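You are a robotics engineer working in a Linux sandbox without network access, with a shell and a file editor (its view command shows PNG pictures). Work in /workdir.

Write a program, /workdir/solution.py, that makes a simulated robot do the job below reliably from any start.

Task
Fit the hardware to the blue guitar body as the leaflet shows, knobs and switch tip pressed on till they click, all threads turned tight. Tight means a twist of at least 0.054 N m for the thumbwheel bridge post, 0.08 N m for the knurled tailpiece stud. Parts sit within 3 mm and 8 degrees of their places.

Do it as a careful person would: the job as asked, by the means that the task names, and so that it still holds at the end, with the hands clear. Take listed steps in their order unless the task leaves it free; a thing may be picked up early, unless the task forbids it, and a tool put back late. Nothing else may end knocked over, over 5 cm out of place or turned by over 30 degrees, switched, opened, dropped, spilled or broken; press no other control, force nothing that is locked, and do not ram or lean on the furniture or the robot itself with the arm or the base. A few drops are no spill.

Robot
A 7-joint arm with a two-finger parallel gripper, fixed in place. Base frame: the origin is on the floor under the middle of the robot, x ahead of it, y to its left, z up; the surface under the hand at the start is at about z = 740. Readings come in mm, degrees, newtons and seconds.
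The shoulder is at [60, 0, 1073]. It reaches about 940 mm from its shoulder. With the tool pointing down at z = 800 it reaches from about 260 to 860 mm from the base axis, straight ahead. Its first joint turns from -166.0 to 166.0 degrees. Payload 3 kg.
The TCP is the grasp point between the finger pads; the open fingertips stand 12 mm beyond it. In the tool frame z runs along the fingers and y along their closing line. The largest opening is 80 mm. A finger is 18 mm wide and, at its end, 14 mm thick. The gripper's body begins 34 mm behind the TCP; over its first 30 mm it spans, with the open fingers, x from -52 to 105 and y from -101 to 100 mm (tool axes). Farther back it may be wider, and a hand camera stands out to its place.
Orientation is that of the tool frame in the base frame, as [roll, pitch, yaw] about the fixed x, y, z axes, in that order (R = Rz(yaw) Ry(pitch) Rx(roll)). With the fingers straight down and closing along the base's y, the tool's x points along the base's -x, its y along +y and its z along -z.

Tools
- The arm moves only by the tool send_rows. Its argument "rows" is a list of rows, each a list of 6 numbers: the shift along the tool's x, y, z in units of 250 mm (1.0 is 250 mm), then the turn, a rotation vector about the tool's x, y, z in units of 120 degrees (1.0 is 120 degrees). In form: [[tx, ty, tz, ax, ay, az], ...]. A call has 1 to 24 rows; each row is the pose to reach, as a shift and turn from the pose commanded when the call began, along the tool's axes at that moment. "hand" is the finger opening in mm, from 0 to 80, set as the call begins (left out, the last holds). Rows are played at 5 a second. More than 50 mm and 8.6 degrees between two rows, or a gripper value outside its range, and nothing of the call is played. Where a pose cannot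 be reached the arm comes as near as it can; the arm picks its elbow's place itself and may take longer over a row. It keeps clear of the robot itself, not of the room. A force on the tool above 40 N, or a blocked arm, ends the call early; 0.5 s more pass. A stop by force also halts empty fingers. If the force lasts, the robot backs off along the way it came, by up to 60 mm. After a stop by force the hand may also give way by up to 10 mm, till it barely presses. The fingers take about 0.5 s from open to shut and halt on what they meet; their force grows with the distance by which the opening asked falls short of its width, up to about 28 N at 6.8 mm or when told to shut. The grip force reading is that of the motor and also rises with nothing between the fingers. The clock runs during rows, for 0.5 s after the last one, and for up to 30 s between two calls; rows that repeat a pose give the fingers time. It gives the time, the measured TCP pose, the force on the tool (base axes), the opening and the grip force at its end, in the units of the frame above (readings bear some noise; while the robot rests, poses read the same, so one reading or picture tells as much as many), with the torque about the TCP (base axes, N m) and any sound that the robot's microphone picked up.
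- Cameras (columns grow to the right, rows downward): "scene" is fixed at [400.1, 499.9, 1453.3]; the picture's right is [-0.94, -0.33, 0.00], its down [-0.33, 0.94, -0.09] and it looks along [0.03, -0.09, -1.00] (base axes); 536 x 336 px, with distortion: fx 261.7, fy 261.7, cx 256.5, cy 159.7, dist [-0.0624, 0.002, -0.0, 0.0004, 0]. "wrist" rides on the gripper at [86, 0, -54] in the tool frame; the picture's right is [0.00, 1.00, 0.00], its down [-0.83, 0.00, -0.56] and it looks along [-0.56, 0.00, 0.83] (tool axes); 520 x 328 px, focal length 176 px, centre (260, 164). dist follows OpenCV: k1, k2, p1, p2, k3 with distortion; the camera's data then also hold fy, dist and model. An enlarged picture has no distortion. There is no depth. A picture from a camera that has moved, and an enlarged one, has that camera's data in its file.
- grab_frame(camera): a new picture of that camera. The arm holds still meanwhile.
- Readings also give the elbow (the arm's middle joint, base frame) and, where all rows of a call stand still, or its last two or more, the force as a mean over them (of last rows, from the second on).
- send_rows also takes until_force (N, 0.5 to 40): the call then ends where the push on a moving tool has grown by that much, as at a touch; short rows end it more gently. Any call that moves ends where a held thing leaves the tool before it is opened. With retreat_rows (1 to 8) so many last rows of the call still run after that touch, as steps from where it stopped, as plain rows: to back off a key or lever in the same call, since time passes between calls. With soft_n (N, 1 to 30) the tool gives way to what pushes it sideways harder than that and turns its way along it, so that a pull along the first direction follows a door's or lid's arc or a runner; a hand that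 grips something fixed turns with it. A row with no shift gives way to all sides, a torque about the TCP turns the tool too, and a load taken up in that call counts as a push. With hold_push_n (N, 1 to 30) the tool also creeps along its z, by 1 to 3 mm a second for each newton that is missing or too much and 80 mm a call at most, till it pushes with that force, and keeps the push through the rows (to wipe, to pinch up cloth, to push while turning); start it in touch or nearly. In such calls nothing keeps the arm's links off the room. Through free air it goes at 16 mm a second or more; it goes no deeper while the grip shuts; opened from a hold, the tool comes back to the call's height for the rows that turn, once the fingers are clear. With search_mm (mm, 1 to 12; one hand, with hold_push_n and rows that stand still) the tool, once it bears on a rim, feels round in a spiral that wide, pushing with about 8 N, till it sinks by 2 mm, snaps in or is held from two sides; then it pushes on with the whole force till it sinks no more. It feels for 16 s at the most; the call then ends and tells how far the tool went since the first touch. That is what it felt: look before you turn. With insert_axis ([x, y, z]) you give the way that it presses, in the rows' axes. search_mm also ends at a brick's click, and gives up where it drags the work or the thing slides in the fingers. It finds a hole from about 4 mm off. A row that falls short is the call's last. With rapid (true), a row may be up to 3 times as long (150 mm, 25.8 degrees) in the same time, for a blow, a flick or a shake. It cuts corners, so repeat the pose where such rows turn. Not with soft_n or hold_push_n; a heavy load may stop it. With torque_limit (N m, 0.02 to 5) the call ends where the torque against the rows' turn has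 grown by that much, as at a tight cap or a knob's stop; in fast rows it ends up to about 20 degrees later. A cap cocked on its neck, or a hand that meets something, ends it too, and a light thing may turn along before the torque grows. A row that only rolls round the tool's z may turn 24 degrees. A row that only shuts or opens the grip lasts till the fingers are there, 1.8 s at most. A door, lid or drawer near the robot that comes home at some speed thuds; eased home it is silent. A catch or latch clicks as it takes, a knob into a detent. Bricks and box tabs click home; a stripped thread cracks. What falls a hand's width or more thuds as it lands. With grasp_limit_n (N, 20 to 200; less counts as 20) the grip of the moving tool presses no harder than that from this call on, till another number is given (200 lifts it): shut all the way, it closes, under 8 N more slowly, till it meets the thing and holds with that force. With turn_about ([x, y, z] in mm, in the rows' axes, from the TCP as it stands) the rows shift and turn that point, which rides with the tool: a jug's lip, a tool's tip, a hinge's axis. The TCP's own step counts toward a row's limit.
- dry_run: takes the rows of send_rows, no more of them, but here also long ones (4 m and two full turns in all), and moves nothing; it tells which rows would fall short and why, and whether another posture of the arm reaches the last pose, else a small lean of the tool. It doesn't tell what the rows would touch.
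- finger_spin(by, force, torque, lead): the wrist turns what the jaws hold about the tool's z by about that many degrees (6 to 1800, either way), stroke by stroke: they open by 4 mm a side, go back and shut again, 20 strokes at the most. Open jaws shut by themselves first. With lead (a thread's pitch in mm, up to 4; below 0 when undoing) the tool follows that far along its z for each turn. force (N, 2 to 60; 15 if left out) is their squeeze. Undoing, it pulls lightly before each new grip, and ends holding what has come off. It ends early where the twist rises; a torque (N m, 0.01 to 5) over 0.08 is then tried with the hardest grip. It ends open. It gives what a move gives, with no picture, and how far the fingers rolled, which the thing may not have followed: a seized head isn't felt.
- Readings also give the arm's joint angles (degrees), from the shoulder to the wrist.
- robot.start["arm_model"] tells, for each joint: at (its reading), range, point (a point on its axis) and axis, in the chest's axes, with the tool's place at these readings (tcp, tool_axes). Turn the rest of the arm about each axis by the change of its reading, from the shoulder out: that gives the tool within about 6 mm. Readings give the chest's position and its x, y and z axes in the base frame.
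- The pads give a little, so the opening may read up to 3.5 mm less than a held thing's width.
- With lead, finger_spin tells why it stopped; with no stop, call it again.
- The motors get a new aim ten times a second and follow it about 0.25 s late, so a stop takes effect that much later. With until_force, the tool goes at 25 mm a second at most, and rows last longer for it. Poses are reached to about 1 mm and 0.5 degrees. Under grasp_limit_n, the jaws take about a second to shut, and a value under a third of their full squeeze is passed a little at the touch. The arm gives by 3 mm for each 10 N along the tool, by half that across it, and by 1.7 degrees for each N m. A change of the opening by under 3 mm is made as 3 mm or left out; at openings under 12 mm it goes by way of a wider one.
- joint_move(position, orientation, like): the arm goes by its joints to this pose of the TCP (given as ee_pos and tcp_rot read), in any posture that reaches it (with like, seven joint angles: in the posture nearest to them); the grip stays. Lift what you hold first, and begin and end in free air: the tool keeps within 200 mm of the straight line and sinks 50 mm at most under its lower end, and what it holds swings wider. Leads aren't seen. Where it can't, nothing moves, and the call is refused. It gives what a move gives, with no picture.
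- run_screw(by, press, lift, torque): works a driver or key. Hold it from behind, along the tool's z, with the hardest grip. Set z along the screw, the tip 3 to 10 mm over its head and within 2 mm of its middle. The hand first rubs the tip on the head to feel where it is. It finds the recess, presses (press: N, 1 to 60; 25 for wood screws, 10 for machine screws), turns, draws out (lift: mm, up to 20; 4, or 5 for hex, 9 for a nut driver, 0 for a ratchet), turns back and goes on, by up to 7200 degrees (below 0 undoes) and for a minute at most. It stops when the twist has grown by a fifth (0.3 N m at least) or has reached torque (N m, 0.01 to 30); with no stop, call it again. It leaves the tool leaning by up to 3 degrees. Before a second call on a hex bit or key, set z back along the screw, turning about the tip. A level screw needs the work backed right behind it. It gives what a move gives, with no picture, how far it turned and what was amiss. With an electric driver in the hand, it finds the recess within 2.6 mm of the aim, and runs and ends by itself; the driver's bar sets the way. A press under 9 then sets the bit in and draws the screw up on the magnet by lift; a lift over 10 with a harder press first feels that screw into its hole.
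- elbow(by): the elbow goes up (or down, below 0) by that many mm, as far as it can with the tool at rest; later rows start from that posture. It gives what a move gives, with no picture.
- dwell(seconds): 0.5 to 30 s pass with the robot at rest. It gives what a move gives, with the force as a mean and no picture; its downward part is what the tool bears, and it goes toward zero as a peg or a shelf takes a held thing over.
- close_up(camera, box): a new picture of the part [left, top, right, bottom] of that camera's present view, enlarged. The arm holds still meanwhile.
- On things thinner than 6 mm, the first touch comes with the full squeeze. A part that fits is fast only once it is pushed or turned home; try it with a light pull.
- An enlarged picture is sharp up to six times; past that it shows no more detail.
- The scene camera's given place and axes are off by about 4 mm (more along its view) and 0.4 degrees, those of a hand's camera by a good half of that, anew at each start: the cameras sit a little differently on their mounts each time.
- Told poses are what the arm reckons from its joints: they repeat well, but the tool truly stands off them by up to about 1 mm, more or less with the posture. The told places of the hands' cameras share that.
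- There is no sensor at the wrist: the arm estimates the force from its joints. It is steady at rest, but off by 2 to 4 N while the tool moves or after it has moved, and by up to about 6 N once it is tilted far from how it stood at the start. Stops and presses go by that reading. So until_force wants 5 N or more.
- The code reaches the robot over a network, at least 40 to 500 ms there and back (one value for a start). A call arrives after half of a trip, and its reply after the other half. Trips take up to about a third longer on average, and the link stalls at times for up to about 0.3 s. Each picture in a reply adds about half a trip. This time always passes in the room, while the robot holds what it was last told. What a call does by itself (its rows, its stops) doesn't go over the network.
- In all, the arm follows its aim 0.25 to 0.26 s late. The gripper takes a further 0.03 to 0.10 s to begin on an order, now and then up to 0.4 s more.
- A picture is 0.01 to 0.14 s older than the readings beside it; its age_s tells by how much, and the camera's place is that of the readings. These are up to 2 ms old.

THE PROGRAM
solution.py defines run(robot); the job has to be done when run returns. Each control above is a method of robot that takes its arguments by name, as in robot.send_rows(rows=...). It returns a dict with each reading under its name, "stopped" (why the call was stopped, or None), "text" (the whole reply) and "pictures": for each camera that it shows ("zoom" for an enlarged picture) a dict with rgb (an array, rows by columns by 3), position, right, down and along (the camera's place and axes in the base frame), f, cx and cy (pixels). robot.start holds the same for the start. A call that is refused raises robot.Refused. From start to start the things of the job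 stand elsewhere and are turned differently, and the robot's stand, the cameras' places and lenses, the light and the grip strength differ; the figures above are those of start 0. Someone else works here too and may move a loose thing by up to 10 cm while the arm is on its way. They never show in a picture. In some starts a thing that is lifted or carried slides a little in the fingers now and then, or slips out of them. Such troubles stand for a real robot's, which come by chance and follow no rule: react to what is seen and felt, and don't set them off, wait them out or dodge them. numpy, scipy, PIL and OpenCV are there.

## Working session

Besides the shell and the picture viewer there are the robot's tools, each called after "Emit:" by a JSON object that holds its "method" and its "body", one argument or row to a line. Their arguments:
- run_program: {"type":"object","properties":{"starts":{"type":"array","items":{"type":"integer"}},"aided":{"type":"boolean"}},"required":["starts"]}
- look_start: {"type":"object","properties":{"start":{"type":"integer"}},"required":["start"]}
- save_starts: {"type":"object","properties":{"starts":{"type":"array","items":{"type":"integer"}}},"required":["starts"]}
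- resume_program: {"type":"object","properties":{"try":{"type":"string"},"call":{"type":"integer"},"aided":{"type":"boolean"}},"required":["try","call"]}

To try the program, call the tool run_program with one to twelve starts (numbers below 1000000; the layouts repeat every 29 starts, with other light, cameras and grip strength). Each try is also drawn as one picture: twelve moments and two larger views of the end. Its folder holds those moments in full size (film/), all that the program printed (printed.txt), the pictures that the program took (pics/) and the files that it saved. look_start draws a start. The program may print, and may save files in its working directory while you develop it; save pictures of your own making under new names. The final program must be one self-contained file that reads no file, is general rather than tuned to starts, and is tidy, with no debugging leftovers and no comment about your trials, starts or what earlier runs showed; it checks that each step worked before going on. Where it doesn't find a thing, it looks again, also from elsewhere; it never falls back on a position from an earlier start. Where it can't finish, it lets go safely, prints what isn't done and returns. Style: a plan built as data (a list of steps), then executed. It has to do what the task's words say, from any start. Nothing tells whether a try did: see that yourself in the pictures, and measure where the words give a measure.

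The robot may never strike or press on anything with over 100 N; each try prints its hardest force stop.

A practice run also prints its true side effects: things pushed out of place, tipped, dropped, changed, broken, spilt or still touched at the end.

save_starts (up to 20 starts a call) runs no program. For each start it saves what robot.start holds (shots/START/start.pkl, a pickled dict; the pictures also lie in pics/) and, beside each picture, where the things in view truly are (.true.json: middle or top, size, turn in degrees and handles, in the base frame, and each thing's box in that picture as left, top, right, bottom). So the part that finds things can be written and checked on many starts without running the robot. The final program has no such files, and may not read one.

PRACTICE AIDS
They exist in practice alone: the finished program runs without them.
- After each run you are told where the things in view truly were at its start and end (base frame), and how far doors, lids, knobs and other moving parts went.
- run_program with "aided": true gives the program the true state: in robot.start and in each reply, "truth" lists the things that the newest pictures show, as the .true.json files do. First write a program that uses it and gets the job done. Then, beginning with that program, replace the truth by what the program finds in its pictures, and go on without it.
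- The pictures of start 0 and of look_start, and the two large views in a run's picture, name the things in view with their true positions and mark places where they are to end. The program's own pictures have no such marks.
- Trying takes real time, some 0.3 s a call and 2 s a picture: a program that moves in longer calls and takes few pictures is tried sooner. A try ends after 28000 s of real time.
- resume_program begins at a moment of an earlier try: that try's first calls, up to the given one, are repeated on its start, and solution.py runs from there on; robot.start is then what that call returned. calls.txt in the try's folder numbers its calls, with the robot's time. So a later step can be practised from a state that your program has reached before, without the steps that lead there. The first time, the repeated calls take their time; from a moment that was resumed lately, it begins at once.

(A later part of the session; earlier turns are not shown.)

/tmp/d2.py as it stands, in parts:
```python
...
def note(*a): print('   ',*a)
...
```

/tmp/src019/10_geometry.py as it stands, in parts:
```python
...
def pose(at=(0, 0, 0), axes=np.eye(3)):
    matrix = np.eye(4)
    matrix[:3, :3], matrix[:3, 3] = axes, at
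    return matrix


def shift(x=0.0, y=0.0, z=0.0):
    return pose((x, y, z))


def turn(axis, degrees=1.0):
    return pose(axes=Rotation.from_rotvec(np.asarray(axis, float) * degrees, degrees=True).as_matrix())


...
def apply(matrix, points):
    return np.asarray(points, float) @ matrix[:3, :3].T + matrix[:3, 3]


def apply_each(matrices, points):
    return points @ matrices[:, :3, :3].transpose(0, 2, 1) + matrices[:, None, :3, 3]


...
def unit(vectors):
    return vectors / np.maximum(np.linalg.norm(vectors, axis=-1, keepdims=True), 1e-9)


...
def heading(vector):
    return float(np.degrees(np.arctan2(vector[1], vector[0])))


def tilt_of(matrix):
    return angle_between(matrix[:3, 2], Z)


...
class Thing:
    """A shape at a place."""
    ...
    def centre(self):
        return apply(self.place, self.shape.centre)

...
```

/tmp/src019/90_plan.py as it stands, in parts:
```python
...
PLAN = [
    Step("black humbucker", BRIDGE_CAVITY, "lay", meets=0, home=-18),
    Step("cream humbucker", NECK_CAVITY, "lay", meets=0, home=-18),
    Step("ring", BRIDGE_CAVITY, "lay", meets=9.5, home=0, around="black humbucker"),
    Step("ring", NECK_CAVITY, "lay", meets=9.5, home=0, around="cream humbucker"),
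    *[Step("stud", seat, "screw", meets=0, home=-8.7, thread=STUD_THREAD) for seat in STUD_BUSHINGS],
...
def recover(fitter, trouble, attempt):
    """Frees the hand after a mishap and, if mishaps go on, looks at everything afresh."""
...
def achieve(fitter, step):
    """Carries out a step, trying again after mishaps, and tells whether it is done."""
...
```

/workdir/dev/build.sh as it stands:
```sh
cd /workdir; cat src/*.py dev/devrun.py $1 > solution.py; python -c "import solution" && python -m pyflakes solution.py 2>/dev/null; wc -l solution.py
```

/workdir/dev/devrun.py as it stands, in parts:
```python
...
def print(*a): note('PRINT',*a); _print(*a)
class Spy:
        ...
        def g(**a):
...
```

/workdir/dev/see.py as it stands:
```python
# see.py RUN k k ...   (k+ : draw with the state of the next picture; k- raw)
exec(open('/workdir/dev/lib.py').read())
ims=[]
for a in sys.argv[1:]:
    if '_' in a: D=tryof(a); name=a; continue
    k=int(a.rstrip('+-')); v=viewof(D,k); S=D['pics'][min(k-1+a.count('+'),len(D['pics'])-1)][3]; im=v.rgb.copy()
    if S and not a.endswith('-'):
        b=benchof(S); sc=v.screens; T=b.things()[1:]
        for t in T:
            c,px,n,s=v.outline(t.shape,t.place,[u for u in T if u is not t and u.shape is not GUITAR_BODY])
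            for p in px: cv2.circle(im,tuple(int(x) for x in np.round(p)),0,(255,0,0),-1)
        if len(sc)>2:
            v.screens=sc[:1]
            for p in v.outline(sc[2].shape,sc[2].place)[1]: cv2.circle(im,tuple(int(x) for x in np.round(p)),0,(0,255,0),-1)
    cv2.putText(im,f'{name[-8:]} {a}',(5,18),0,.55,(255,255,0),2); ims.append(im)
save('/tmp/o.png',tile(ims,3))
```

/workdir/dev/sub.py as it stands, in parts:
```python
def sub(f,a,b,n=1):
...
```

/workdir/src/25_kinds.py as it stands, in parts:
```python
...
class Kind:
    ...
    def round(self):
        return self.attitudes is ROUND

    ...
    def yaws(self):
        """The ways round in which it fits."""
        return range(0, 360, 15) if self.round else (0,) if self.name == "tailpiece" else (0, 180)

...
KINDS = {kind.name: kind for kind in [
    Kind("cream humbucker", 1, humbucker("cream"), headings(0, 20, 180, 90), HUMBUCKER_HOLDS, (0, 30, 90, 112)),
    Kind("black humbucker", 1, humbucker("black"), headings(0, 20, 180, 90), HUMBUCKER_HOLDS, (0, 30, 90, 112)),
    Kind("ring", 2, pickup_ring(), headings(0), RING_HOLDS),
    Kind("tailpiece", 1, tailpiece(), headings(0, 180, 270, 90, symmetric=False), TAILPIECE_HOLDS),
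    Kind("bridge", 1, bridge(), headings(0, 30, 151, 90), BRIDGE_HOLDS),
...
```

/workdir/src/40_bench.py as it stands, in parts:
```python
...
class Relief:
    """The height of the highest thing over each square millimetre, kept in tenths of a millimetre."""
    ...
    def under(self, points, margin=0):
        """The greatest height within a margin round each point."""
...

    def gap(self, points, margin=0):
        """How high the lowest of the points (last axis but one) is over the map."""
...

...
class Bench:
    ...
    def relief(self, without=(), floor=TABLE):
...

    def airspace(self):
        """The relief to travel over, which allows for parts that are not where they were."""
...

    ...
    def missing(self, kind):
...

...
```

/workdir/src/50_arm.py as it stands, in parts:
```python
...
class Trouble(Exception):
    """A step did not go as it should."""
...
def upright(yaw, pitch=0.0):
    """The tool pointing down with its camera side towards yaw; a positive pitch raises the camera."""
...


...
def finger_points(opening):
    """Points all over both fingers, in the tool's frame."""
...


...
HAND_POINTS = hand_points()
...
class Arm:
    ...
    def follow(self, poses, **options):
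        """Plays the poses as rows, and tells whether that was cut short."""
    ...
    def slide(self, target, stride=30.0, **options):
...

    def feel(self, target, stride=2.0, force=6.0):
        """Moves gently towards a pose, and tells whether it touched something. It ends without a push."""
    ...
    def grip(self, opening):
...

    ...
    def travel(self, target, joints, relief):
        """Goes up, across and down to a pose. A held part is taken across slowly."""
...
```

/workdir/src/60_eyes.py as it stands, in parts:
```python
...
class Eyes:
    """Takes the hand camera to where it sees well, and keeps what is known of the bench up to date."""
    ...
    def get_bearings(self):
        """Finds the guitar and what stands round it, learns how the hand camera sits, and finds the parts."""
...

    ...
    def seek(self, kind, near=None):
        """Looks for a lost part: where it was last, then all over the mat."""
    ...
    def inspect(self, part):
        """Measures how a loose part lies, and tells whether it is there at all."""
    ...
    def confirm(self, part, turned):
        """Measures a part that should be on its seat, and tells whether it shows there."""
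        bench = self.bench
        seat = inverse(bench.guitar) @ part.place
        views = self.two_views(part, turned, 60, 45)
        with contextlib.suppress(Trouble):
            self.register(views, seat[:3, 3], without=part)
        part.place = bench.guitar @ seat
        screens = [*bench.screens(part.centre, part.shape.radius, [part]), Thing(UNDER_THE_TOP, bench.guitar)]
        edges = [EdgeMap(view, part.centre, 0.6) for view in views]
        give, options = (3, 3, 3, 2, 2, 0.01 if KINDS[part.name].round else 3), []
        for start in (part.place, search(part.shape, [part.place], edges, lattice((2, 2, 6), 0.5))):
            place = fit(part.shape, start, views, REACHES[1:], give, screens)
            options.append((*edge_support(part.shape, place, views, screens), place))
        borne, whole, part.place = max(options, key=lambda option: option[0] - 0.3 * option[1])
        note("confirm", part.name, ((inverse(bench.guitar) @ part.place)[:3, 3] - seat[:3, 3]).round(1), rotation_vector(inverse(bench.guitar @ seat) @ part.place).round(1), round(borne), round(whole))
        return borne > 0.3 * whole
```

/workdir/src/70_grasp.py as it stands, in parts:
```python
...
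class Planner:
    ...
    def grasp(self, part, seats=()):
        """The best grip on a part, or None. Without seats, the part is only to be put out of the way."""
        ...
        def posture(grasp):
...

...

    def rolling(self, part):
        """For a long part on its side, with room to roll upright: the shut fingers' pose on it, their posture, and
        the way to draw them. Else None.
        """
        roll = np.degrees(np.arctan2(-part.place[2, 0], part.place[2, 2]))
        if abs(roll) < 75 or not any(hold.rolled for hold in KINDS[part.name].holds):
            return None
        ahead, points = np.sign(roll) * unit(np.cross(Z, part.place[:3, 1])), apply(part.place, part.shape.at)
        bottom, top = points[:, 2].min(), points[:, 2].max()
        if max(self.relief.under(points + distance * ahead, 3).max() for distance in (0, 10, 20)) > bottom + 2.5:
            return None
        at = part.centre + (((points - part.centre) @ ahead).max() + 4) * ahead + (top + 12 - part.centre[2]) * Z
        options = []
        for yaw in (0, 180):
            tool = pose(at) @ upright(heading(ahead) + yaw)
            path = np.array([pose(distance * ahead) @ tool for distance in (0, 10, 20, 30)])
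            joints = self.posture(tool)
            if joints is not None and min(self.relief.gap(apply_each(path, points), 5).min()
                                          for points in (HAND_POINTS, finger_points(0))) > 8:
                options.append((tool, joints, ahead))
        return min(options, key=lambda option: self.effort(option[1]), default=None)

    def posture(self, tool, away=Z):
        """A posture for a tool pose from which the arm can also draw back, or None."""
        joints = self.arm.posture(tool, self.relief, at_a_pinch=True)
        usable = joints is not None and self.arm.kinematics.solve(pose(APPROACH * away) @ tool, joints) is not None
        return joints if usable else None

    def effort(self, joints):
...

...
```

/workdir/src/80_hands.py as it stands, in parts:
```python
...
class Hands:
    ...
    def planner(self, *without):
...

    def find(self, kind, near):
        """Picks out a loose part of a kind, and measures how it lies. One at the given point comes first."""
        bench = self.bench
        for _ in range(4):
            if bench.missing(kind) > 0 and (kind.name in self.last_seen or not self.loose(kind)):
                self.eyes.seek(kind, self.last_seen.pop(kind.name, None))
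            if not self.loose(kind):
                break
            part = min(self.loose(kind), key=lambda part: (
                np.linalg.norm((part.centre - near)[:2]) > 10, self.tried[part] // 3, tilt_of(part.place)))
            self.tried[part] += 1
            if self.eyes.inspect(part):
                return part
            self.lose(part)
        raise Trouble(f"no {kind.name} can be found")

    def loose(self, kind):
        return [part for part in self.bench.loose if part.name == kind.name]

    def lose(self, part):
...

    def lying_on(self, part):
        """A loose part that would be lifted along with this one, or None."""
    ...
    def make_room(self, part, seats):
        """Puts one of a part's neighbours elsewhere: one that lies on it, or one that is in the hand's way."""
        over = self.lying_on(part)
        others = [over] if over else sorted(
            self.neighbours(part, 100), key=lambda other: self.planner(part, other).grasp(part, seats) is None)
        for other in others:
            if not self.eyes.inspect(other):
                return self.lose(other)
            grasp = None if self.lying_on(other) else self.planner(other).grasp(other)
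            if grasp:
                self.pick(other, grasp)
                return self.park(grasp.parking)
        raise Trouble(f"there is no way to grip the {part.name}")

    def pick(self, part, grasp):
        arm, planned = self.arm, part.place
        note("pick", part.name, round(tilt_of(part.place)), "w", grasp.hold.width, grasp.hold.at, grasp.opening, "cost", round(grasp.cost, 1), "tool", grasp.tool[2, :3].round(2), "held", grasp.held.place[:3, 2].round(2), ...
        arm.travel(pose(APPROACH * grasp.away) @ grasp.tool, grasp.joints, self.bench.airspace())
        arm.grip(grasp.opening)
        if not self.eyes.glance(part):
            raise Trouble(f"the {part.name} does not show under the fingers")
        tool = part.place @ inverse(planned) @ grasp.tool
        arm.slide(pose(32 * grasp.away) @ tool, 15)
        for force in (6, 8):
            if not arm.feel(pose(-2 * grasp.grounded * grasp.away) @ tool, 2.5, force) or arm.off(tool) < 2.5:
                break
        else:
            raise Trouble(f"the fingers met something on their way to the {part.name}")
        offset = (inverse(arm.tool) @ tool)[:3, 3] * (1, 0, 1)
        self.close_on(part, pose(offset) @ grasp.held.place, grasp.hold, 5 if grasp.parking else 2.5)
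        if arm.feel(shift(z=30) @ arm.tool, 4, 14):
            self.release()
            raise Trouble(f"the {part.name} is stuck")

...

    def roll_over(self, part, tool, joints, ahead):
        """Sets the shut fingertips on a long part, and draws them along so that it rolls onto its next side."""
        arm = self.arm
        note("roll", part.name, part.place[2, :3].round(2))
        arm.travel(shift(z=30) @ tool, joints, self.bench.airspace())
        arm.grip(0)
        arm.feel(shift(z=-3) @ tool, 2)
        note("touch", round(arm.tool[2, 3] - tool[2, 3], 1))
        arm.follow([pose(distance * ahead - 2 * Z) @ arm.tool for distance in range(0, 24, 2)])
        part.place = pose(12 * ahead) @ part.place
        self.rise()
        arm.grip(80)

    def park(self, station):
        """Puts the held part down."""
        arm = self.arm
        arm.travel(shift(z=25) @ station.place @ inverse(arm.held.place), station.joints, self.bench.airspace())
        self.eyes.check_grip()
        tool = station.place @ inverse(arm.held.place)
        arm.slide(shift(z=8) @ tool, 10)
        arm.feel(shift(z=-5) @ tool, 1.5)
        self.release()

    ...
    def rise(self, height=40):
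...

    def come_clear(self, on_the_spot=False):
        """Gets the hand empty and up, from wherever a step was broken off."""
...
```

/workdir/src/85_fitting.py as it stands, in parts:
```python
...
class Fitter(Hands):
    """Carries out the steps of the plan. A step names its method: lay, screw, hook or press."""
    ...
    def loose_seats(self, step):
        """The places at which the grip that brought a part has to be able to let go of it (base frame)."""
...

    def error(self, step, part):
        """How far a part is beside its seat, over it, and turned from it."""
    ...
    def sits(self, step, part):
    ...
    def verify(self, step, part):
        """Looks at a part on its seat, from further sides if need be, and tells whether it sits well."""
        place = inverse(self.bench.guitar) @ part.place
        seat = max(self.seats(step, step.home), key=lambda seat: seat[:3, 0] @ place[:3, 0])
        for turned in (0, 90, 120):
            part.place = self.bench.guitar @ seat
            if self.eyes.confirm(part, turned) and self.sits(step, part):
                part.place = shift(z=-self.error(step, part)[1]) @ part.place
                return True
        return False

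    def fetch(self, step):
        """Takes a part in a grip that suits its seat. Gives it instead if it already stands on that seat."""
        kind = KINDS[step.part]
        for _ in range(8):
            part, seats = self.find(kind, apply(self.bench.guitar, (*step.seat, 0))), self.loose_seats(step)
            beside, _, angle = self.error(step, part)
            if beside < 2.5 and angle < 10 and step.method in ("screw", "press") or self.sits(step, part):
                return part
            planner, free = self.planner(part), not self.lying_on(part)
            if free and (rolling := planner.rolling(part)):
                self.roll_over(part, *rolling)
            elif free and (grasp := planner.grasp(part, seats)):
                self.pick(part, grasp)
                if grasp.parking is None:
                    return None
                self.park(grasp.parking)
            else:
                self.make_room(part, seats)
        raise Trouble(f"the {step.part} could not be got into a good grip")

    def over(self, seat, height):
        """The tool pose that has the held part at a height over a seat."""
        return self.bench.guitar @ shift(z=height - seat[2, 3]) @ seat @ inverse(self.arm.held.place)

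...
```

```bash
cd /workdir && cp -r src /tmp/src029 && python - <<'EOF'
exec(open('/workdir/dev/sub.py').read())
s=open('src/70_grasp.py').read()
a=s.index('    def rolling(self, part):'); b=s.index('    def posture(self, tool, away=Z):')
s=s[:a]+'''    def rolling(self, part):
        """For a long part on its side or back, with room to roll: the shut fingers' stroke, and their posture.

        The stroke starts behind the part and rises as it pushes, so that the part tips rather than slides.
        """
        roll = np.degrees(np.arctan2(-part.place[2, 0], part.place[2, 2]))
        if abs(roll) < 75 or not any(hold.rolled for hold in KINDS[part.name].holds):
            return None
        points, options = apply(part.place, part.shape.at), []
        bottom, top = points[:, 2].min(), points[:, 2].max()
        for way, yaw in itertools.product((1, -1) if abs(roll) > 170 else (np.sign(roll),), (0, 180)):
            ahead = way * unit(np.cross(Z, part.place[:3, 1]))
            behind = ((points[points[:, 2] > top - 6] - part.centre) @ ahead).min() - 11.5
            tool = pose(part.centre + behind * ahead + (top + 6 - part.centre[2]) * Z) @ upright(heading(ahead) + yaw)
            stroke = np.array([pose(k * ahead + np.clip(k / 2 - 1.5, 0, 5) * Z) @ tool for k in np.linspace(0, 24, 20)])
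            ground = max(self.relief.under(points + distance * ahead, 3).max() for distance in (0, 10, 20))
            room = min(self.relief.gap(apply_each(stroke, hand), 3).min() for hand in (HAND_POINTS, finger_points(0)))
            if ground < bottom + 2.5 and room > 3 and (joints := self.posture(tool)) is not None:
                options.append((stroke, joints))
        return min(options, key=lambda option: self.effort(option[1]), default=None)

'''+s[b:]
open('src/70_grasp.py','w').write(s)
s=open('src/80_hands.py').read()
a=s.index('    def roll_over('); b=s.index('    def park(')
s=s[:a]+'''    def roll_over(self, part, stroke, joints):
        """Pushes a long part over onto its next side with the shut fingertips."""
        arm = self.arm
        note("roll", part.name, part.place[2, :3].round(2))
        arm.travel(shift(z=30) @ stroke[0], joints, self.bench.airspace())
        arm.grip(0)
        arm.feel(stroke[0], 2)
        arm.follow([pose((arm.tool - stroke[0])[:3, 3]) @ tool for tool in stroke], until_force=12)
        part.place = pose((stroke[-1] - stroke[0])[:3, 3] * (0.65, 0.65, 0)) @ part.place
        self.rise()
        arm.grip(80)

'''+s[b:]
open('src/80_hands.py','w').write(s)
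EOF
cat > dev/exp9.py <<'EOF'
def _roll(p): return np.degrees(np.arctan2(-p.place[2,0],p.place[2,2]))
def _run(robot):
    F=Fitter(robot); F.eyes.get_bearings(); arm,b=F.arm,F.bench
    p=[p for p in b.loose if p.name in('bridge','tailpiece') and tilt_of(p.place)>65][0]; name=p.name; S=[s for s in PLAN if s.part==name][0]
    for k in range(4):
        try:
            p=F.find(KINDS[name],np.zeros(3)); g=F.planner(p).grasp(p,F.loose_seats(S)); F.pick(p,g); F.park(g.parking); break
        except Trouble as e: recover(F,e,0)
    for k in range(9):
        p=F.find(KINDS[name],np.zeros(3)); r=_roll(p); c=p.centre.copy(); note('STATE',round(r),c.round())
        if abs(r)<60: break
        true=p.place
        if abs(r)<110 and k<6: p.place=pose(c)@pose(axes=p.place[:3,:3])@turn(Y,180)@pose(-p.shape.centre)
        R=F.planner(p).rolling(p); p.place=true
        if R is None and abs(r)<110 and k<6: R=F.planner(p).rolling(p)
        if R is None: note('no room'); break
        F.roll_over(p,*R)
    F.fetch(S); note('FETCHED'); F.come_clear()
EOF
sh dev/build.sh dev/exp9.py
```

```text
2650 solution.py
```

Emit:
{"method": "run_program", "body": {
  "starts": [24,26]
}}

```text
start 24: the program ran to its end; ended at 637 s after 375 calls; force stops 0; side effects: none; picture: runs/030_start24/film.png
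truly, at the start (base frame, mm): blue guitar body middle [533.0, 376.0, 771.0], turned -46.0 degrees; cream humbucker middle [712.0, 169.0, 763.0], turned -43.0 degrees; pickup ring middle [790.0, 226.0, 752.0], turned -45.0 degrees; black humbucker middle [735.0, 38.0, 763.0], turned -152.0 degrees; pickup ring middle [876.0, 182.0, 753.0], turned -14.0 degrees; guitar bridge middle [435.0, 638.0, 747.0], turned 145.0 degrees; gold tailpiece middle [290.0, 614.0, 761.0], turned 165.0 degrees; switch washer middle [661.0, 88.0, 758.0], turned -45.0 degrees; thumbwheel bridge post middle [319.0, 529.0, 752.0], turned -130.0 degrees; knurled tailpiece stud middle [260.0, 510.0, 761.0], turned 28.0 degrees; thumbwheel bridge post middle [392.0, 676.0, 761.0], turned -163.0 degrees; knurled tailpiece stud middle [164.0, 601.0, 761.0], turned 144.0 degrees; gold volume knob middle [215.0, 556.0, 756.0], turned 83.0 degrees; black tone knob middle [126.0, 562.0, 751.0], turned 156.0 degrees; gold volume knob middle [212.0, 619.0, 756.0], turned 132.0 degrees; black tone knob middle [292.0, 740.0, 753.0], turned -142.0 degrees
truly, at the end (base frame, mm): blue guitar body middle [533.0, 376.0, 771.0], turned -46.0 degrees; cream humbucker middle [712.0, 169.0, 763.0], turned -43.0 degrees; pickup ring middle [790.0, 226.0, 752.0], turned -45.0 degrees; black humbucker middle [735.0, 38.0, 763.0], turned -152.0 degrees; pickup ring middle [876.0, 182.0, 753.0], turned -14.0 degrees; guitar bridge middle [456.0, 607.0, 746.0], turned -72.0 degrees; gold tailpiece middle [290.0, 614.0, 761.0], turned 165.0 degrees; switch washer middle [661.0, 88.0, 758.0], turned -45.0 degrees; knurled tailpiece stud middle [164.0, 601.0, 761.0], turned 144.0 degrees; gold volume knob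 middle [212.0, 619.0, 756.0], turned 132.0 degrees; black tone knob middle [292.0, 740.0, 753.0], turned -143.0 degrees; bridge parts board middle [285.0, 617.0, 748.0], turned -45.0 degrees; guitar slide box middle [144.0, 773.0, 755.0], turned 45.0 degrees; red tape gun middle [74.0, 862.0, 769.0], turned 50.0 degrees; hardware leaflet middle [667.0, 710.0, 873.0], turned -55.0 degrees; brown carton right wall middle [-79.0, 981.0, 745.0], turned to 2.0 degrees (shut 90.0, open 0.0)
truly, parts that move: brown carton right wall turns from 90 (shut) to 0 (open) degrees: 2 at the start, 2 to 2 on the way, 2 at the end
The bridge is not where it was.
Traceback (most recent call last):
  File "solution.py", line 2629, in run
    try: _run(s)
         ~~~~^^^
  File "solution.py", line 2650, in _run
    F.fetch(S); note('FETCHED'); F.come_clear()
    ~~~~~~~^^^
  File "solution.py", line 2269, in fetch
    self.make_room(part, seats)
    ~~~~~~~~~~~~~~^^^^^^^^^^^^^
  File "solution.py", line 2062, in make_room
    raise Trouble(f"there is no way to grip the {part.name}")
<run_path>.Trouble: there is no way to grip the bridge

start 26: the program ran to its end; ended at 137 s after 81 calls; force stops 0; side effects: none; picture: runs/030_start26/film.png
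truly, at the start (base frame, mm): blue guitar body middle [530.0, 352.0, 771.0], turned -45.0 degrees; cream humbucker middle [709.0, 144.0, 763.0], turned -45.0 degrees; pickup ring middle [790.0, 226.0, 752.0], turned -45.0 degrees; black humbucker middle [759.0, 93.0, 763.0], turned -45.0 degrees; pickup ring middle [844.0, 145.0, 752.0], turned -164.0 degrees; guitar bridge middle [424.0, 684.0, 755.0], turned -20.0 degrees; gold tailpiece middle [358.0, 776.0, 749.0], turned -144.0 degrees; switch washer middle [661.0, 88.0, 758.0], turned -45.0 degrees; thumbwheel bridge post middle [208.0, 671.0, 748.0], turned -135.0 degrees; knurled tailpiece stud middle [238.0, 450.0, 752.0], turned 73.0 degrees; thumbwheel bridge post middle [338.0, 617.0, 761.0], turned 94.0 degrees; knurled tailpiece stud middle [213.0, 475.0, 752.0], turned -58.0 degrees; gold volume knob middle [170.0, 626.0, 751.0], turned 60.0 degrees; black tone knob middle [307.0, 761.0, 752.0], turned -151.0 degrees; gold volume knob middle [157.0, 576.0, 756.0], turned 129.0 degrees; black tone knob middle [253.0, 488.0, 756.0], turned 140.0 degrees
truly, at the end (base frame, mm): blue guitar body middle [530.0, 352.0, 771.0], turned -45.0 degrees; cream humbucker middle [709.0, 144.0, 763.0], turned -45.0 degrees; pickup ring middle [790.0, 226.0, 752.0], turned -45.0 degrees; black humbucker middle [759.0, 93.0, 763.0], turned -45.0 degrees; pickup ring middle [844.0, 145.0, 752.0], turned -164.0 degrees; guitar bridge middle [424.0, 684.0, 755.0], turned -20.0 degrees; gold tailpiece middle [358.0, 776.0, 749.0], turned -144.0 degrees; switch washer middle [661.0, 88.0, 758.0], turned -45.0 degrees; thumbwheel bridge post middle [208.0, 671.0, 748.0], turned -135.0 degrees; knurled tailpiece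 stud middle [238.0, 450.0, 752.0], turned 73.0 degrees; thumbwheel bridge post middle [338.0, 617.0, 761.0], turned 94.0 degrees; knurled tailpiece stud middle [213.0, 475.0, 752.0], turned -58.0 degrees; gold volume knob middle [170.0, 626.0, 751.0], turned 60.0 degrees; black tone knob middle [307.0, 761.0, 752.0], turned -151.0 degrees; gold volume knob middle [157.0, 576.0, 756.0], turned 129.0 degrees; black tone knob middle [253.0, 488.0, 756.0], turned 140.0 degrees
   ~~~~~~^^^^^
  File "solution.py", line 2066, in pick
    note("pick", part.name, round(tilt_of(part.place)), "w", grasp.hold.width, grasp.hold.at, grasp.opening, "cost", round(grasp.cost, 1), "tool", grasp.tool[2, :3].round(2), "held", grasp.held.place[:3, 2].round(2), grasp.held.place[:3, 3].round(1), "park", grasp.parking and round(tilt_of(grasp.parking.place)))
                                                             ^^^^^^^^^^
AttributeError: 'NoneType' object has no attribute 'hold'
```

```bash
cd /workdir && grep -h 'STATE\|CRASH\|FETCH\|room\|PRINT\| roll ' runs/030*/notes.txt | cut -c1-140 | head -60
```

```text
#125 p30 t206 STATE 89 [546 521 792]
#125 p30 t206 roll bridge [-1 -0 0.01]
#145 p34 t241 STATE 151 [558 509 791]
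#145 p34 t241 roll bridge [-0.49 0 -0.87]
#166 p38 t278 STATE 151 [546 521 791]
#166 p38 t278 roll bridge [-0.49 0 -0.87]
#187 p42 t316 STATE 88 [535 532 793]
#187 p42 t316 roll bridge [-1 -0.03 0.03]
#207 p46 t351 STATE 150 [544 524 791]
#207 p46 t351 roll bridge [-0.5 0 -0.87]
#228 p50 t391 STATE 151 [530 537 791]
#228 p50 t391 roll bridge [-0.48 0 -0.87]
#249 p54 t429 STATE 150 [517 551 791]
#249 p54 t429 roll bridge [-0.5 0 -0.87]
#274 p58 t476 STATE 151 [508 562 791]
#274 p58 t476 roll bridge [-0.49 0 -0.87]
#296 p62 t515 STATE 88 [494 576 792]
#296 p62 t515 roll bridge [-1 0.01 0.03]
#310 p64 t544 PRINT The bridge is not where it was.
#375 p77 t637 CRASH Traceback (most recent call last):
    F.fetch(S); note('FETCHED'); F.come_clear()
    self.make_room(part, seats)
  File "solution.py", line 2062, in make_room
#81 p22 t137 CRASH Traceback (most recent call last):
```

```bash
cd /workdir && python - <<'EOF'
exec(open('/workdir/dev/sub.py').read())
s=open('src/70_grasp.py').read()
a=s.index('    def rolling(self, part):'); b=s.index('    def posture(self, tool, away=Z):')
s=s[:a]+'''    def rolling(self, part):
        """For a long part on its side or back: the shut fingers' pose, their posture and a stroke that rolls it on.

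        The fingertips drag its front edge down or, if it leans backwards, push it up from behind. Without room: None.
        """
        roll = np.degrees(np.arctan2(-part.place[2, 0], part.place[2, 2]))
        if abs(roll) < 75 or not any(hold.rolled for hold in KINDS[part.name].holds):
            return None
        points, run, options = apply(part.place, part.shape.at), np.linspace(0, 22, 16), []
        bottom, top = points[:, 2].min(), points[:, 2].max()
        for way, yaw in itertools.product((1, -1) if abs(roll) > 165 else (np.sign(roll),), (0, 180)):
            ahead = way * unit(np.cross(Z, part.place[:3, 1]))
            along = (points[points[:, 2] > top - 6] - part.centre) @ ahead
            if 120 < abs(roll) < 165:
                start, depth, rises = along.min() - 11.5, 7, 0.7 * (run - 3).clip(0)
            else:
                start, depth, rises = along.max() + 4, 3, -(2 + run * (0.1 if abs(roll) < 120 else 0.5)).clip(max=8)
            at = part.centre + start * ahead + (top + 12 - depth - part.centre[2]) * Z
            path = np.array([pose(at + distance * ahead) @ upright(heading(ahead) + yaw) for distance in (0, 12, 24)])
            if (max(self.relief.under(points + distance * ahead, 3).max() for distance in (0, 10, 20)) < bottom + 2.5
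                    and self.relief.under(part.centre + 35 * ahead) > bottom - 12
                    and self.relief.gap(apply_each(path, np.vstack([HAND_POINTS, finger_points(0)])), 4).min() > 4
                    and (joints := self.posture(path[0])) is not None):
                options.append((path[0], joints, np.outer(run, ahead) + np.outer(rises, Z)))
        return min(options, key=lambda option: self.effort(option[1]), default=None)

'''+s[b:]
open('src/70_grasp.py','w').write(s)
s=open('src/80_hands.py').read()
a=s.index('    def roll_over('); b=s.index('    def park(')
s=s[:a]+'''    def roll_over(self, part, tool, joints, stroke):
        """Rolls a long part onto its next side with a stroke of the shut fingertips."""
        arm = self.arm
        note("roll", part.name, part.place[2, :3].round(2))
        arm.travel(shift(z=33) @ tool, joints, self.bench.airspace())
        arm.grip(0)
        arm.feel(tool, 2)
        arm.follow([pose(offset) @ arm.tool for offset in stroke])
        part.place = pose(stroke[-1] * (0.55, 0.55, 0)) @ part.place
        self.rise()
        arm.grip(80)

'''+s[b:]
a=s.index('    def find(self, kind, near):'); b=s.index('    def loose(self, kind):')
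s=s[:a]+'''    def find(self, kind):
        """Picks out a loose part of a kind and measures how it lies, or gives None if it is not where it was.

        A part that has got onto the guitar comes first, since it may be in the way there.
        """
        bench = self.bench
        if bench.missing(kind) > 0 and (kind.name in self.last_seen or not self.loose(kind)):
            self.eyes.seek(kind, self.last_seen.pop(kind.name, None))
        if not self.loose(kind):
            raise Trouble(f"no {kind.name} can be found")
        part = min(self.loose(kind), key=lambda part: (
            part.centre[2] < bench.top - 6, self.tried[part] // 3, tilt_of(part.place)))
        self.tried[part] += 1
        return part if self.eyes.inspect(part) else self.lose(part)

'''+s[b:]
a=s.index('        for other in others:\n            if not self.eyes.inspect(other)'); b=s.index('    def pick(')
s=s[:a]+'''        if not any(map(self.set_aside, others)):
            raise Trouble(f"there is no way to grip the {part.name}")

    def set_aside(self, part):
        """Puts a part elsewhere, and tells whether it is gone from its place."""
        if not self.eyes.inspect(part):
            self.lose(part)
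        elif not self.lying_on(part) and (grasp := self.planner(part).grasp(part)):
            self.pick(part, grasp)
            self.park(grasp.parking)
        return part not in self.bench.loose

'''+s[b:]
open('src/80_hands.py','w').write(s)
s=open('src/85_fitting.py').read()
a=s.index('    def fetch(self, step):'); b=s.index('    def over(self, seat, height):')
s=s[:a]+'''    def engaged(self, step, part):
        """Whether a part stands on its seat, so that it needs no lifting."""
        beside, _, angle = self.error(step, part)
        return beside < 2.5 and angle < 10 if step.method in ("screw", "press") else self.sits(step, part)

    def fallen_home(self, step):
        """Looks whether a missing part has got onto the step's seat by itself, and gives it if so."""
        part = Thing(KINDS[step.part].shape, self.bench.guitar @ self.seats(step, step.home)[0], step.part)
        if self.eyes.confirm(part, 0) > 0.45 and self.engaged(step, part):
            self.last_seen.pop(step.part, None)
            self.bench.loose.append(part)
            return part
        return None

    def clear_seat(self, step):
        """Takes away other parts that lie on a seat or close by."""
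        seat = Relief([Thing(KINDS[step.part].shape, self.bench.guitar @ self.seats(step, step.meets)[0])], 0)
        for part in list(self.bench.loose):
            if part.name != step.part and seat.under(apply(part.place, part.shape.at), 15).any():
                self.set_aside(part)

    def fetch(self, step):
        """Takes a part in a grip that suits its seat. Gives it instead if it already stands on that seat."""
        kind = KINDS[step.part]
        self.clear_seat(step)
        for _ in range(10):
            if self.bench.missing(kind) > 0 and (part := self.fallen_home(step)):
                return part
            if (part := self.find(kind)) is None:
                continue
            if self.engaged(step, part):
                return part
            planner, free, seats = self.planner(part), not self.lying_on(part), self.loose_seats(step)
            if free and (rolling := planner.rolling(part)):
                self.roll_over(part, *rolling)
            elif free and (grasp := planner.grasp(part, seats)):
                self.pick(part, grasp)
                if grasp.parking is None:
                    return None
                self.park(grasp.parking)
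            else:
                self.make_room(part, seats)
        raise Trouble(f"the {step.part} could not be got into a good grip")

'''+s[b:]
open('src/85_fitting.py','w').write(s)
sub(85,"if self.eyes.confirm(part, turned) and self.sits","if self.eyes.confirm(part, turned) > 0.3 and self.sits")
sub(60,'"""Measures a part that should be on its seat, and tells whether it shows there."""','"""Measures a part that should be on its seat, and gives the share of its edges that show there."""')
sub(60,"        return borne > 0.3 * whole\n","        return borne / max(whole, 1)\n")
EOF
tail -3 src/60_eyes.py | cut -c1-100; grep -n 'def lose' -A5 src/80_hands.py; grep -n 'class Thing' -B2 -A12 src/10_geometry.py
```

```text
        borne, whole, part.place = max(options, key=lambda option: option[0] - 0.3 * option[1])
        note("confirm", part.name, ((inverse(bench.guitar) @ part.place)[:3, 3] - seat[:3, 3]).round
        return borne / max(whole, 1)
37:    def lose(self, part):
38-        print(f"The {part.name} is not where it was.")
39-        self.bench.remove(part)
40-        self.last_seen[part.name] = part.centre
41-
42-    def lying_on(self, part):
206-
207-@dataclass(eq=False)
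208:class Thing:
209-    """A shape at a place."""
210-
211-    shape: Shape
212-    place: np.ndarray
213-    name: str = ""
214-
215-    @property
216-    def centre(self):
217-        return apply(self.place, self.shape.centre)
218-
219-    @property
220-    def corners(self):
```

```bash
cd /workdir && cat > dev/exp10.py <<'EOF'
import sys as _sys
_check=Eyes.check_grip; _D={}
def _check2(self):
    fr=_sys._getframe(1)
    if fr.f_code.co_name=='present' and fr.f_locals['step'] not in _D:
        _D[fr.f_locals['step']]=1; arm=self.arm; rng=_D.setdefault('rng',np.random.default_rng(int(arm.reading['t']*10)))
        off=np.r_[rng.normal(0,7,2)*(rng.random()<0.6),rng.uniform(0,18)]; note('INJECT',off.round(1))
        arm.slide(pose(off)@arm.tool,15); held=arm.held; arm.held=None; arm.grip(arm.width+4); arm.grip(0); arm.held=held; arm.grip(0)
    return _check(self)
Eyes.check_grip=_check2
def _run(robot):
    F=Fitter(robot); F.eyes.get_bearings()
    for s in PLAN:
        note('EMPTY',s.part,F.fallen_home(s))
        if not achieve(F,s): note('FAILED',s.part); break
    F.rise(80); print('undone',[s.part for s in PLAN if s not in F.done])
EOF
sh dev/build.sh dev/exp10.py
```

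```text
2679 solution.py
```

Emit:
{"method": "run_program", "body": {
  "starts": [1,4]
}}

```text
start 1: the program ran to its end; ended at 2767 s after 1645 calls; force stops 0; side effects: none; picture: runs/031_start1/film.png
truly, at the start (base frame, mm): blue guitar body middle [385.0, 444.0, 771.0], turned -45.0 degrees; cream humbucker middle [567.0, 215.0, 763.0], turned -45.0 degrees; pickup ring middle [648.0, 317.0, 752.0], turned -54.0 degrees; black humbucker middle [730.0, 205.0, 760.0], turned 155.0 degrees; pickup ring middle [571.0, 75.0, 749.0], turned 83.0 degrees; guitar bridge middle [170.0, 622.0, 755.0], turned 42.0 degrees; gold tailpiece middle [233.0, 713.0, 763.0], turned 32.0 degrees; switch washer middle [520.0, 159.0, 758.0], turned -45.0 degrees; thumbwheel bridge post middle [151.0, 596.0, 761.0], turned -124.0 degrees; knurled tailpiece stud middle [121.0, 747.0, 761.0], turned 18.0 degrees; thumbwheel bridge post middle [131.0, 797.0, 747.0], turned -104.0 degrees; knurled tailpiece stud middle [184.0, 800.0, 761.0], turned 68.0 degrees; gold volume knob middle [32.0, 655.0, 756.0], turned -58.0 degrees; black tone knob middle [71.0, 620.0, 756.0], turned -60.0 degrees; gold volume knob middle [94.0, 675.0, 756.0], turned -48.0 degrees; black tone knob middle [119.0, 541.0, 747.0], turned -47.0 degrees
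truly, at the end (base frame, mm): blue guitar body middle [384.0, 444.0, 771.0], turned -45.0 degrees; cream humbucker middle [450.0, 383.0, 780.0], turned -45.0 degrees; pickup ring middle [383.0, 450.0, 787.0], turned -44.0 degrees; black humbucker middle [382.0, 450.0, 780.0], turned 136.0 degrees; pickup ring middle [451.0, 383.0, 787.0], turned 135.0 degrees; guitar bridge middle [360.0, 468.0, 794.0], turned 135.0 degrees; gold tailpiece middle [233.0, 713.0, 763.0], turned 32.0 degrees; switch washer middle [520.0, 159.0, 758.0], turned -45.0 degrees; thumbwheel bridge post middle [378.0, 506.0, 789.0], turned 110.0 degrees; knurled tailpiece stud middle [289.0, 484.0, 787.0], turned 160.0 degrees; thumbwheel bridge post middle [326.0, 453.0, 789.0], turned -100.0 degrees; knurled tailpiece stud middle [347.0, 543.0, 787.0], turned -176.0 degrees; gold volume knob middle [32.0, 655.0, 756.0], turned -58.0 degrees; black tone knob middle [71.0, 620.0, 756.0], turned -60.0 degrees; gold volume knob middle [94.0, 675.0, 756.0], turned -48.0 degrees; black tone knob middle [119.0, 541.0, 747.0], turned -47.0 degrees
Trouble: the black humbucker slipped out of the fingers.
The black humbucker is not where it was.
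Trouble: the cream humbucker slipped out of the fingers.
The cream humbucker is not where it was.
Trouble: the ring slipped out of the fingers.
The ring is not where it was.
Trouble: the ring slipped out of the fingers.
The ring is not where it was.
Trouble: the stud slipped out of the fingers.
The stud is not where it was.
Trouble: the stud slipped out of the fingers.
The stud is not where it was.
Trouble: the post slipped out of the fingers.
The post is not where it was.
Trouble: the post slipped out of the fingers.
The post is not where it was.
Trouble: the bridge slipped out of the fingers.
The bridge is not where it was.
Trouble: the camera cannot get near the bridge.
Trouble: the camera cannot get near the bridge.
Trouble: the camera cannot get near the bridge.
Trouble: the camera cannot get near the bridge.
The bridge is not where it was.
Trouble: the camera cannot get near the bridge.
Trouble: the camera cannot get near the bridge.
undone ['bridge', 'tailpiece', 'gold knob', 'gold knob', 'black knob', 'black knob', 'washer', 'tip']

start 4: the program ran to its end; ended at 2611 s after 1826 calls; force stops 0; side effects: none; picture: runs/031_start4/film.png
truly, at the start (base frame, mm): blue guitar body middle [455.0, 390.0, 771.0], turned -47.0 degrees; cream humbucker middle [640.0, 147.0, 763.0], turned -44.0 degrees; pickup ring middle [702.0, 242.0, 752.0], turned -67.0 degrees; black humbucker middle [674.0, 93.0, 763.0], turned 148.0 degrees; pickup ring middle [819.0, 189.0, 753.0], turned -79.0 degrees; guitar bridge middle [274.0, 606.0, 761.0], turned 170.0 degrees; gold tailpiece middle [291.0, 723.0, 757.0], turned 146.0 degrees; switch washer middle [594.0, 90.0, 758.0], turned -44.0 degrees; thumbwheel bridge post middle [157.0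, 598.0, 761.0], turned -92.0 degrees; knurled tailpiece stud middle [233.0, 726.0, 761.0], turned -43.0 degrees; thumbwheel bridge post middle [120.0, 530.0, 761.0], turned -35.0 degrees; knurled tailpiece stud middle [160.0, 460.0, 752.0], turned 39.0 degrees; gold volume knob middle [356.0, 661.0, 756.0], turned -107.0 degrees; black tone knob middle [181.0, 542.0, 756.0], turned -165.0 degrees; gold volume knob middle [216.0, 634.0, 756.0], turned 129.0 degrees; black tone knob middle [183.0, 672.0, 756.0], turned -44.0 degrees
truly, at the end (base frame, mm): blue guitar body middle [455.0, 389.0, 771.0], turned -46.0 degrees; cream humbucker middle [518.0, 326.0, 780.0], turned -46.0 degrees; pickup ring middle [518.0, 326.0, 787.0], turned -47.0 degrees; black humbucker middle [453.0, 395.0, 780.0], turned 134.0 degrees; pickup ring middle [453.0, 395.0, 787.0], turned -46.0 degrees; guitar bridge middle [424.0, 426.0, 795.0], turned 133.0 degrees; gold tailpiece middle [391.0, 460.0, 792.0], turned -46.0 degrees; switch washer middle [619.0, 353.0, 785.0], turned -37.0 degrees; thumbwheel bridge post middle [451.0, 451.0, 789.0], turned 83.0 degrees; knurled tailpiece stud middle [420.0, 489.0, 787.0], turned 53.0 degrees; thumbwheel bridge post middle [397.0, 400.0, 789.0], turned -80.0 degrees; knurled tailpiece stud middle [361.0, 432.0, 787.0], turned 110.0 degrees; gold volume knob middle [319.0, 354.0, 793.0], turned 77.0 degrees; black tone knob middle [272.0, 409.0, 793.0], turned -13.0 degrees; gold volume knob middle [366.0, 368.0, 793.0], turned 167.0 degrees; black tone knob middle [316.0, 420.0, 793.0], turned -72.0 degrees
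Trouble: the black humbucker slipped out of the fingers.
The black humbucker is not where it was.
Trouble: the cream humbucker slipped out of the fingers.
The cream humbucker is not where it was.
Trouble: the ring slipped out of the fingers.
The ring is not where it was.
Trouble: the ring slipped out of the fingers.
The ring is not where it was.
Trouble: the stud slipped out of the fingers.
The stud is not where it was.
Trouble: the stud slipped out of the fingers.
The stud is not where it was.
Trouble: the post slipped out of the fingers.
The post is not where it was.
Trouble: the post slipped out of the fingers.
The post is not where it was.
Trouble: the bridge slipped out of the fingers.
The bridge is not where it was.
Trouble: the tailpiece slipped out of the fingers.
The tailpiece is not where it was.
Trouble: the gold knob slipped out of the fingers.
The gold knob is not where it was.
Trouble: the gold knob slipped out of the fingers.
The gold knob is not where it was.
Trouble: the black knob slipped out of the fingers.
The black knob is not where it was.
Trouble: the black knob slipped out of the fingers.
The black knob is not where it was.
Trouble: the washer slipped out of the fingers.
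The washer is not where it was.
Trouble: the tip slipped out of the fingers.
The tip is not where it was.
Trouble: the tip slipped out of the fingers.
The tip is not where it was.
undone []
```

```bash
cd /workdir; for r in 031_start1 031_start4; do grep -B1 EMPTY runs/$r/notes.txt | grep confirm | awk '{printf "%s:%.2f(%d) ", $5, $(NF-1)/($NF+0.01), $NF}'; echo; grep EMPTY runs/$r/notes.txt | grep -vc None; done; grep -v '^ ' runs/031_start1/notes.txt | awk '/STEP 8/{f=1} f' | grep -v 'register\|glance\|measured' | awk '!/found/ || /bridge/' | cut -c1-170 | head -40
```

```text
black:0.27(1417) cream:0.15(1428) ring:0.27(1016) ring:0.31(1144) stud:0.20(260) stud:0.22(259) post:0.13(178) post:0.15(199) bridge:0.12(1391) 
0
black:0.13(1437) cream:0.24(1416) ring:0.24(1043) ring:0.26(1285) stud:0.16(264) stud:0.22(259) post:0.26(77) post:0.17(205) bridge:0.07(1181) tailpiece:0.11(699) gold:0.06(526) gold:0.05(446) black:0.06(526) black:0.07(526) washer:0.11(380) tip:0.26(155) 
0
#1036 p171 t1778 STEP 8 bridge rss 316
#1043 p173 t1787 inspect bridge ([170.7 621.5 755.2] 0 [0.7 0.52 1.23])
#1043 p173 t1787 pick bridge 0 w 14 (0 -20 6.5) 28 cost 0.4 tool [0 0 -1] held [0 0 -1] [-20 0 16] park 0
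#1058 p175 t1814 grip [-0.6 0.2 -0.1] [0 -0.4 -0.3] (0.57 0.56)
#1069 p177 t1829 inspect bridge ([625.5 256.4 754.9] 0 [0.64 0.51 1.14])
#1069 p177 t1829 pick bridge 0 w 14 (0 0 6.5) 28 cost 0 tool [-0 0 -1] held [0 0 -1] [0 -0 16] park None
#1085 p179 t1854 INJECT [1 -6.3 17]
#1089 p179 t1858 at call < grip < _check2 < present < lay
#1089 p179 t1858 PRINT Trouble: the bridge slipped out of the fingers.
#1089 p179 t1858 PRINT The bridge is not where it was.
#1099 p181 t1870 STEP 8 bridge rss 332
#1106 p183 t1877 confirm bridge [0.3 0.7 -5.7] [-0.6 -4.6 -0.1] 203 1256
#1228 p216 t2040 found bridge [8 840 748] 112 0.44
#1228 p216 t2040 at two_views < inspect < find < fetch < carry_out
#1228 p216 t2040 PRINT Trouble: the camera cannot get near the bridge.
#1240 p218 t2087 STEP 8 bridge rss 455
#1240 p218 t2087 at two_views < inspect < find < fetch < carry_out
#1240 p218 t2087 PRINT Trouble: the camera cannot get near the bridge.
#1409 p263 t2339 found bridge [10 837 752] 58 0.72
#1409 p263 t2339 STEP 8 bridge rss 478
#1409 p263 t2339 at two_views < inspect < find < fetch < carry_out
#1409 p263 t2339 PRINT Trouble: the camera cannot get near the bridge.
#1420 p265 t2385 STEP 8 bridge rss 478
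#1420 p265 t2385 at two_views < inspect < find < fetch < carry_out
#1420 p265 t2385 PRINT Trouble: the camera cannot get near the bridge.
#1481 p280 t2471 found bridge [682 11 750] 36 0.44
#1481 p280 t2471 STEP 8 bridge rss 478
#1489 p282 t2511 inspect bridge None
#1489 p282 t2511 PRINT The bridge is not where it was.
#1497 p284 t2523 confirm bridge [-0.4 -0.9 -5] [-0.6 -1.5 -0.4] 192 1316
#1625 p317 t2707 found bridge [10 837 752] 60 0.65
#1625 p317 t2707 at two_views < inspect < find < fetch < carry_out
#1625 p317 t2707 PRINT Trouble: the camera cannot get near the bridge.
#1636 p319 t2753 STEP 8 bridge rss 478
#1636 p319 t2753 at two_views < inspect < find < fetch < carry_out
#1636 p319 t2753 PRINT Trouble: the camera cannot get near the bridge.
#1644 p321 t2762 FAILED bridge
#1645 p321 t2767 PRINT undone (bridge tailpiece gold knob gold knob black knob black knob washer tip)
#1645 p321 t2767 END cpu 409 rss 478
```

```bash
cd /workdir && grep -v '^ ' runs/031_start4/notes.txt | grep 'INJECT\|confirm\|found\|inspect\| pick \| roll \|STEP' | awk '/STEP 0/{f=1} f' | awk '/INJECT/{g=1; print; next} /STEP/{if(last!=$5){g=0}; last=$5; next} g' | cut -d' ' -f2,4- | cut -c1-105 | awk '/confirm/{printf "%s confirm %.2f\n",$1,$(NF-1)/($NF+.01); next} /pick/{print $1,$2,$3,$4,$5; next} {print}' | paste -sd'|' | sed 's/|\(p[0-9]* INJECT\)/\n\1/g' | cut -c1-420
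```

```text
p26 INJECT [0 0 15.5]|p30 confirm 0.58|p32 confirm 0.59|p34 confirm 0.24
p38 INJECT [0 0 9.6]|p42 confirm 0.57|p44 confirm 0.59|p46 confirm 0.24
p50 INJECT [-0 -0 8.9]|p54 confirm 0.74|p56 confirm 0.75|p58 confirm 0.26
p62 INJECT [0 0 0.5]|p66 confirm 0.71|p68 confirm 0.72|p70 confirm 0.16
p74 INJECT [-0 0 15.2]|p78 confirm 0.68|p80 confirm 0.74|p82 confirm 0.22
p86 INJECT [-0 0 14.7]|p90 confirm 0.16|p93 found stud [386 419 795] 178 1.52|p95 inspect stud ([385.7 419.1 794.7] 180 [0.64 0.8 2.1])|p95 pick stud 180 w|p99 inspect stud ([313.9 518.3 790.6] 91 [0.51 0.6 1.43])|p99 pick stud 91 w|p103 inspect stud ([293.8 476.2 794.8] 0 [0.63 0.74 1.7])|p103 pick stud 0 w|p109 confirm 0.78|p111 confirm 0.26
p115 INJECT [1.7 1.1 16.4]|p119 confirm 0.62|p121 confirm 0.65|p123 confirm 0.17
p127 INJECT [0 -0 6.6]|p131 confirm 0.24|p134 found post [397 403 791] 28 0.84|p136 inspect post ([396.8 403.6 790.6] 28 [0.45 0.8 1.2])|p136 pick post 28 w|p142 confirm 0.61|p144 confirm 0.07
p148 INJECT [-0 -0 3.2]|p152 confirm 0.60|p154 confirm 0.60|p156 confirm 0.11
p160 INJECT [0 -0 3.4]|p164 confirm 0.36|p167 found tailpiece [392 457 804] 0 1.04|p169 inspect tailpiece ([392.5 456.8 803.6] 0 [0.54 0.61 1.25])|p169 pick tailpiece 0 w|p175 confirm 0.54|p177 confirm 0.06
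p181 INJECT [9.7 -7.3 1.6]|p185 confirm 0.09|p188 found gold knob [375 356 795] 33 1.44|p190 inspect gold knob ([375 356.7 795.4] 35 [0.54 0.74 1.37])|p190 pick gold knob 35|p196 confirm 0.65|p198 confirm 0.05
p202 INJECT [11.6 -3.6 12.1]|p206 confirm 0.10|p209 found gold knob [336 346 795] 88 0.86|p211 inspect gold knob ([337.6 345.8 795.3] 85 [0.45 0.78 1.19])|p211 pick gold knob 85|p215 inspect gold knob ([480.5 221.4 790.2] 0 [0.75 0.7 1.63])|p215 pick gold knob 0|p221 confirm 0.64|p223 confirm 0.06
p227 INJECT [-0 0 4.5]|p231 confirm 0.69|p233 confirm 0.66|p235 confirm 0.07
p239 INJECT [-1.8 -2.3 5.6]|p243 confirm 0.10|p246 found black knob [262 392 795] 84 0.8|p248 inspect black knob ([262 391.8 795.3] 85 [0.35 0.72 0.82])|p250 inspect black knob ([261.8 392.2 795.5] 85 [0.33 0.69 0.85])|p250 pick black knob 85|p256 confirm 0.66|p258 confirm 0.11
p262 INJECT [7.9 -1.2 12.3]|p266 confirm 0.13|p269 found washer [638 367 784] 0 1.84|p271 inspect washer ([638.2 367.7 783.9] 0 [0.59 0.81 1.69])|p271 pick washer 0 w|p277 confirm 0.83|p279 confirm 0.26
p283 INJECT [0 -0 0.2]|p287 confirm 0.27|p290 found tip [602 358 788] 105 1.74|p292 inspect tip ([602.3 358.4 789.2] 108 [0.83 0.8 1.69])|p292 pick tip 108 w|p296 inspect tip ([485.2 228.7 788] 86 [1.02 0.64 1.69])|p296 pick tip 86 w|p304 confirm 0.29|p307 found tip [548 457 788] 85 1.61|p309 inspect tip ([547.8 457.2 787.6] 89 [1.04 0.78 1.88])|p309 pick tip 89 w|p313 inspect tip ([384.6 570.6 790.8] 0 [0.56 0.89 1.
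```

```bash
cd /workdir && python dev/see.py 031_start1 182- 183- 184 185 186 181
```

```text
(no output)
```

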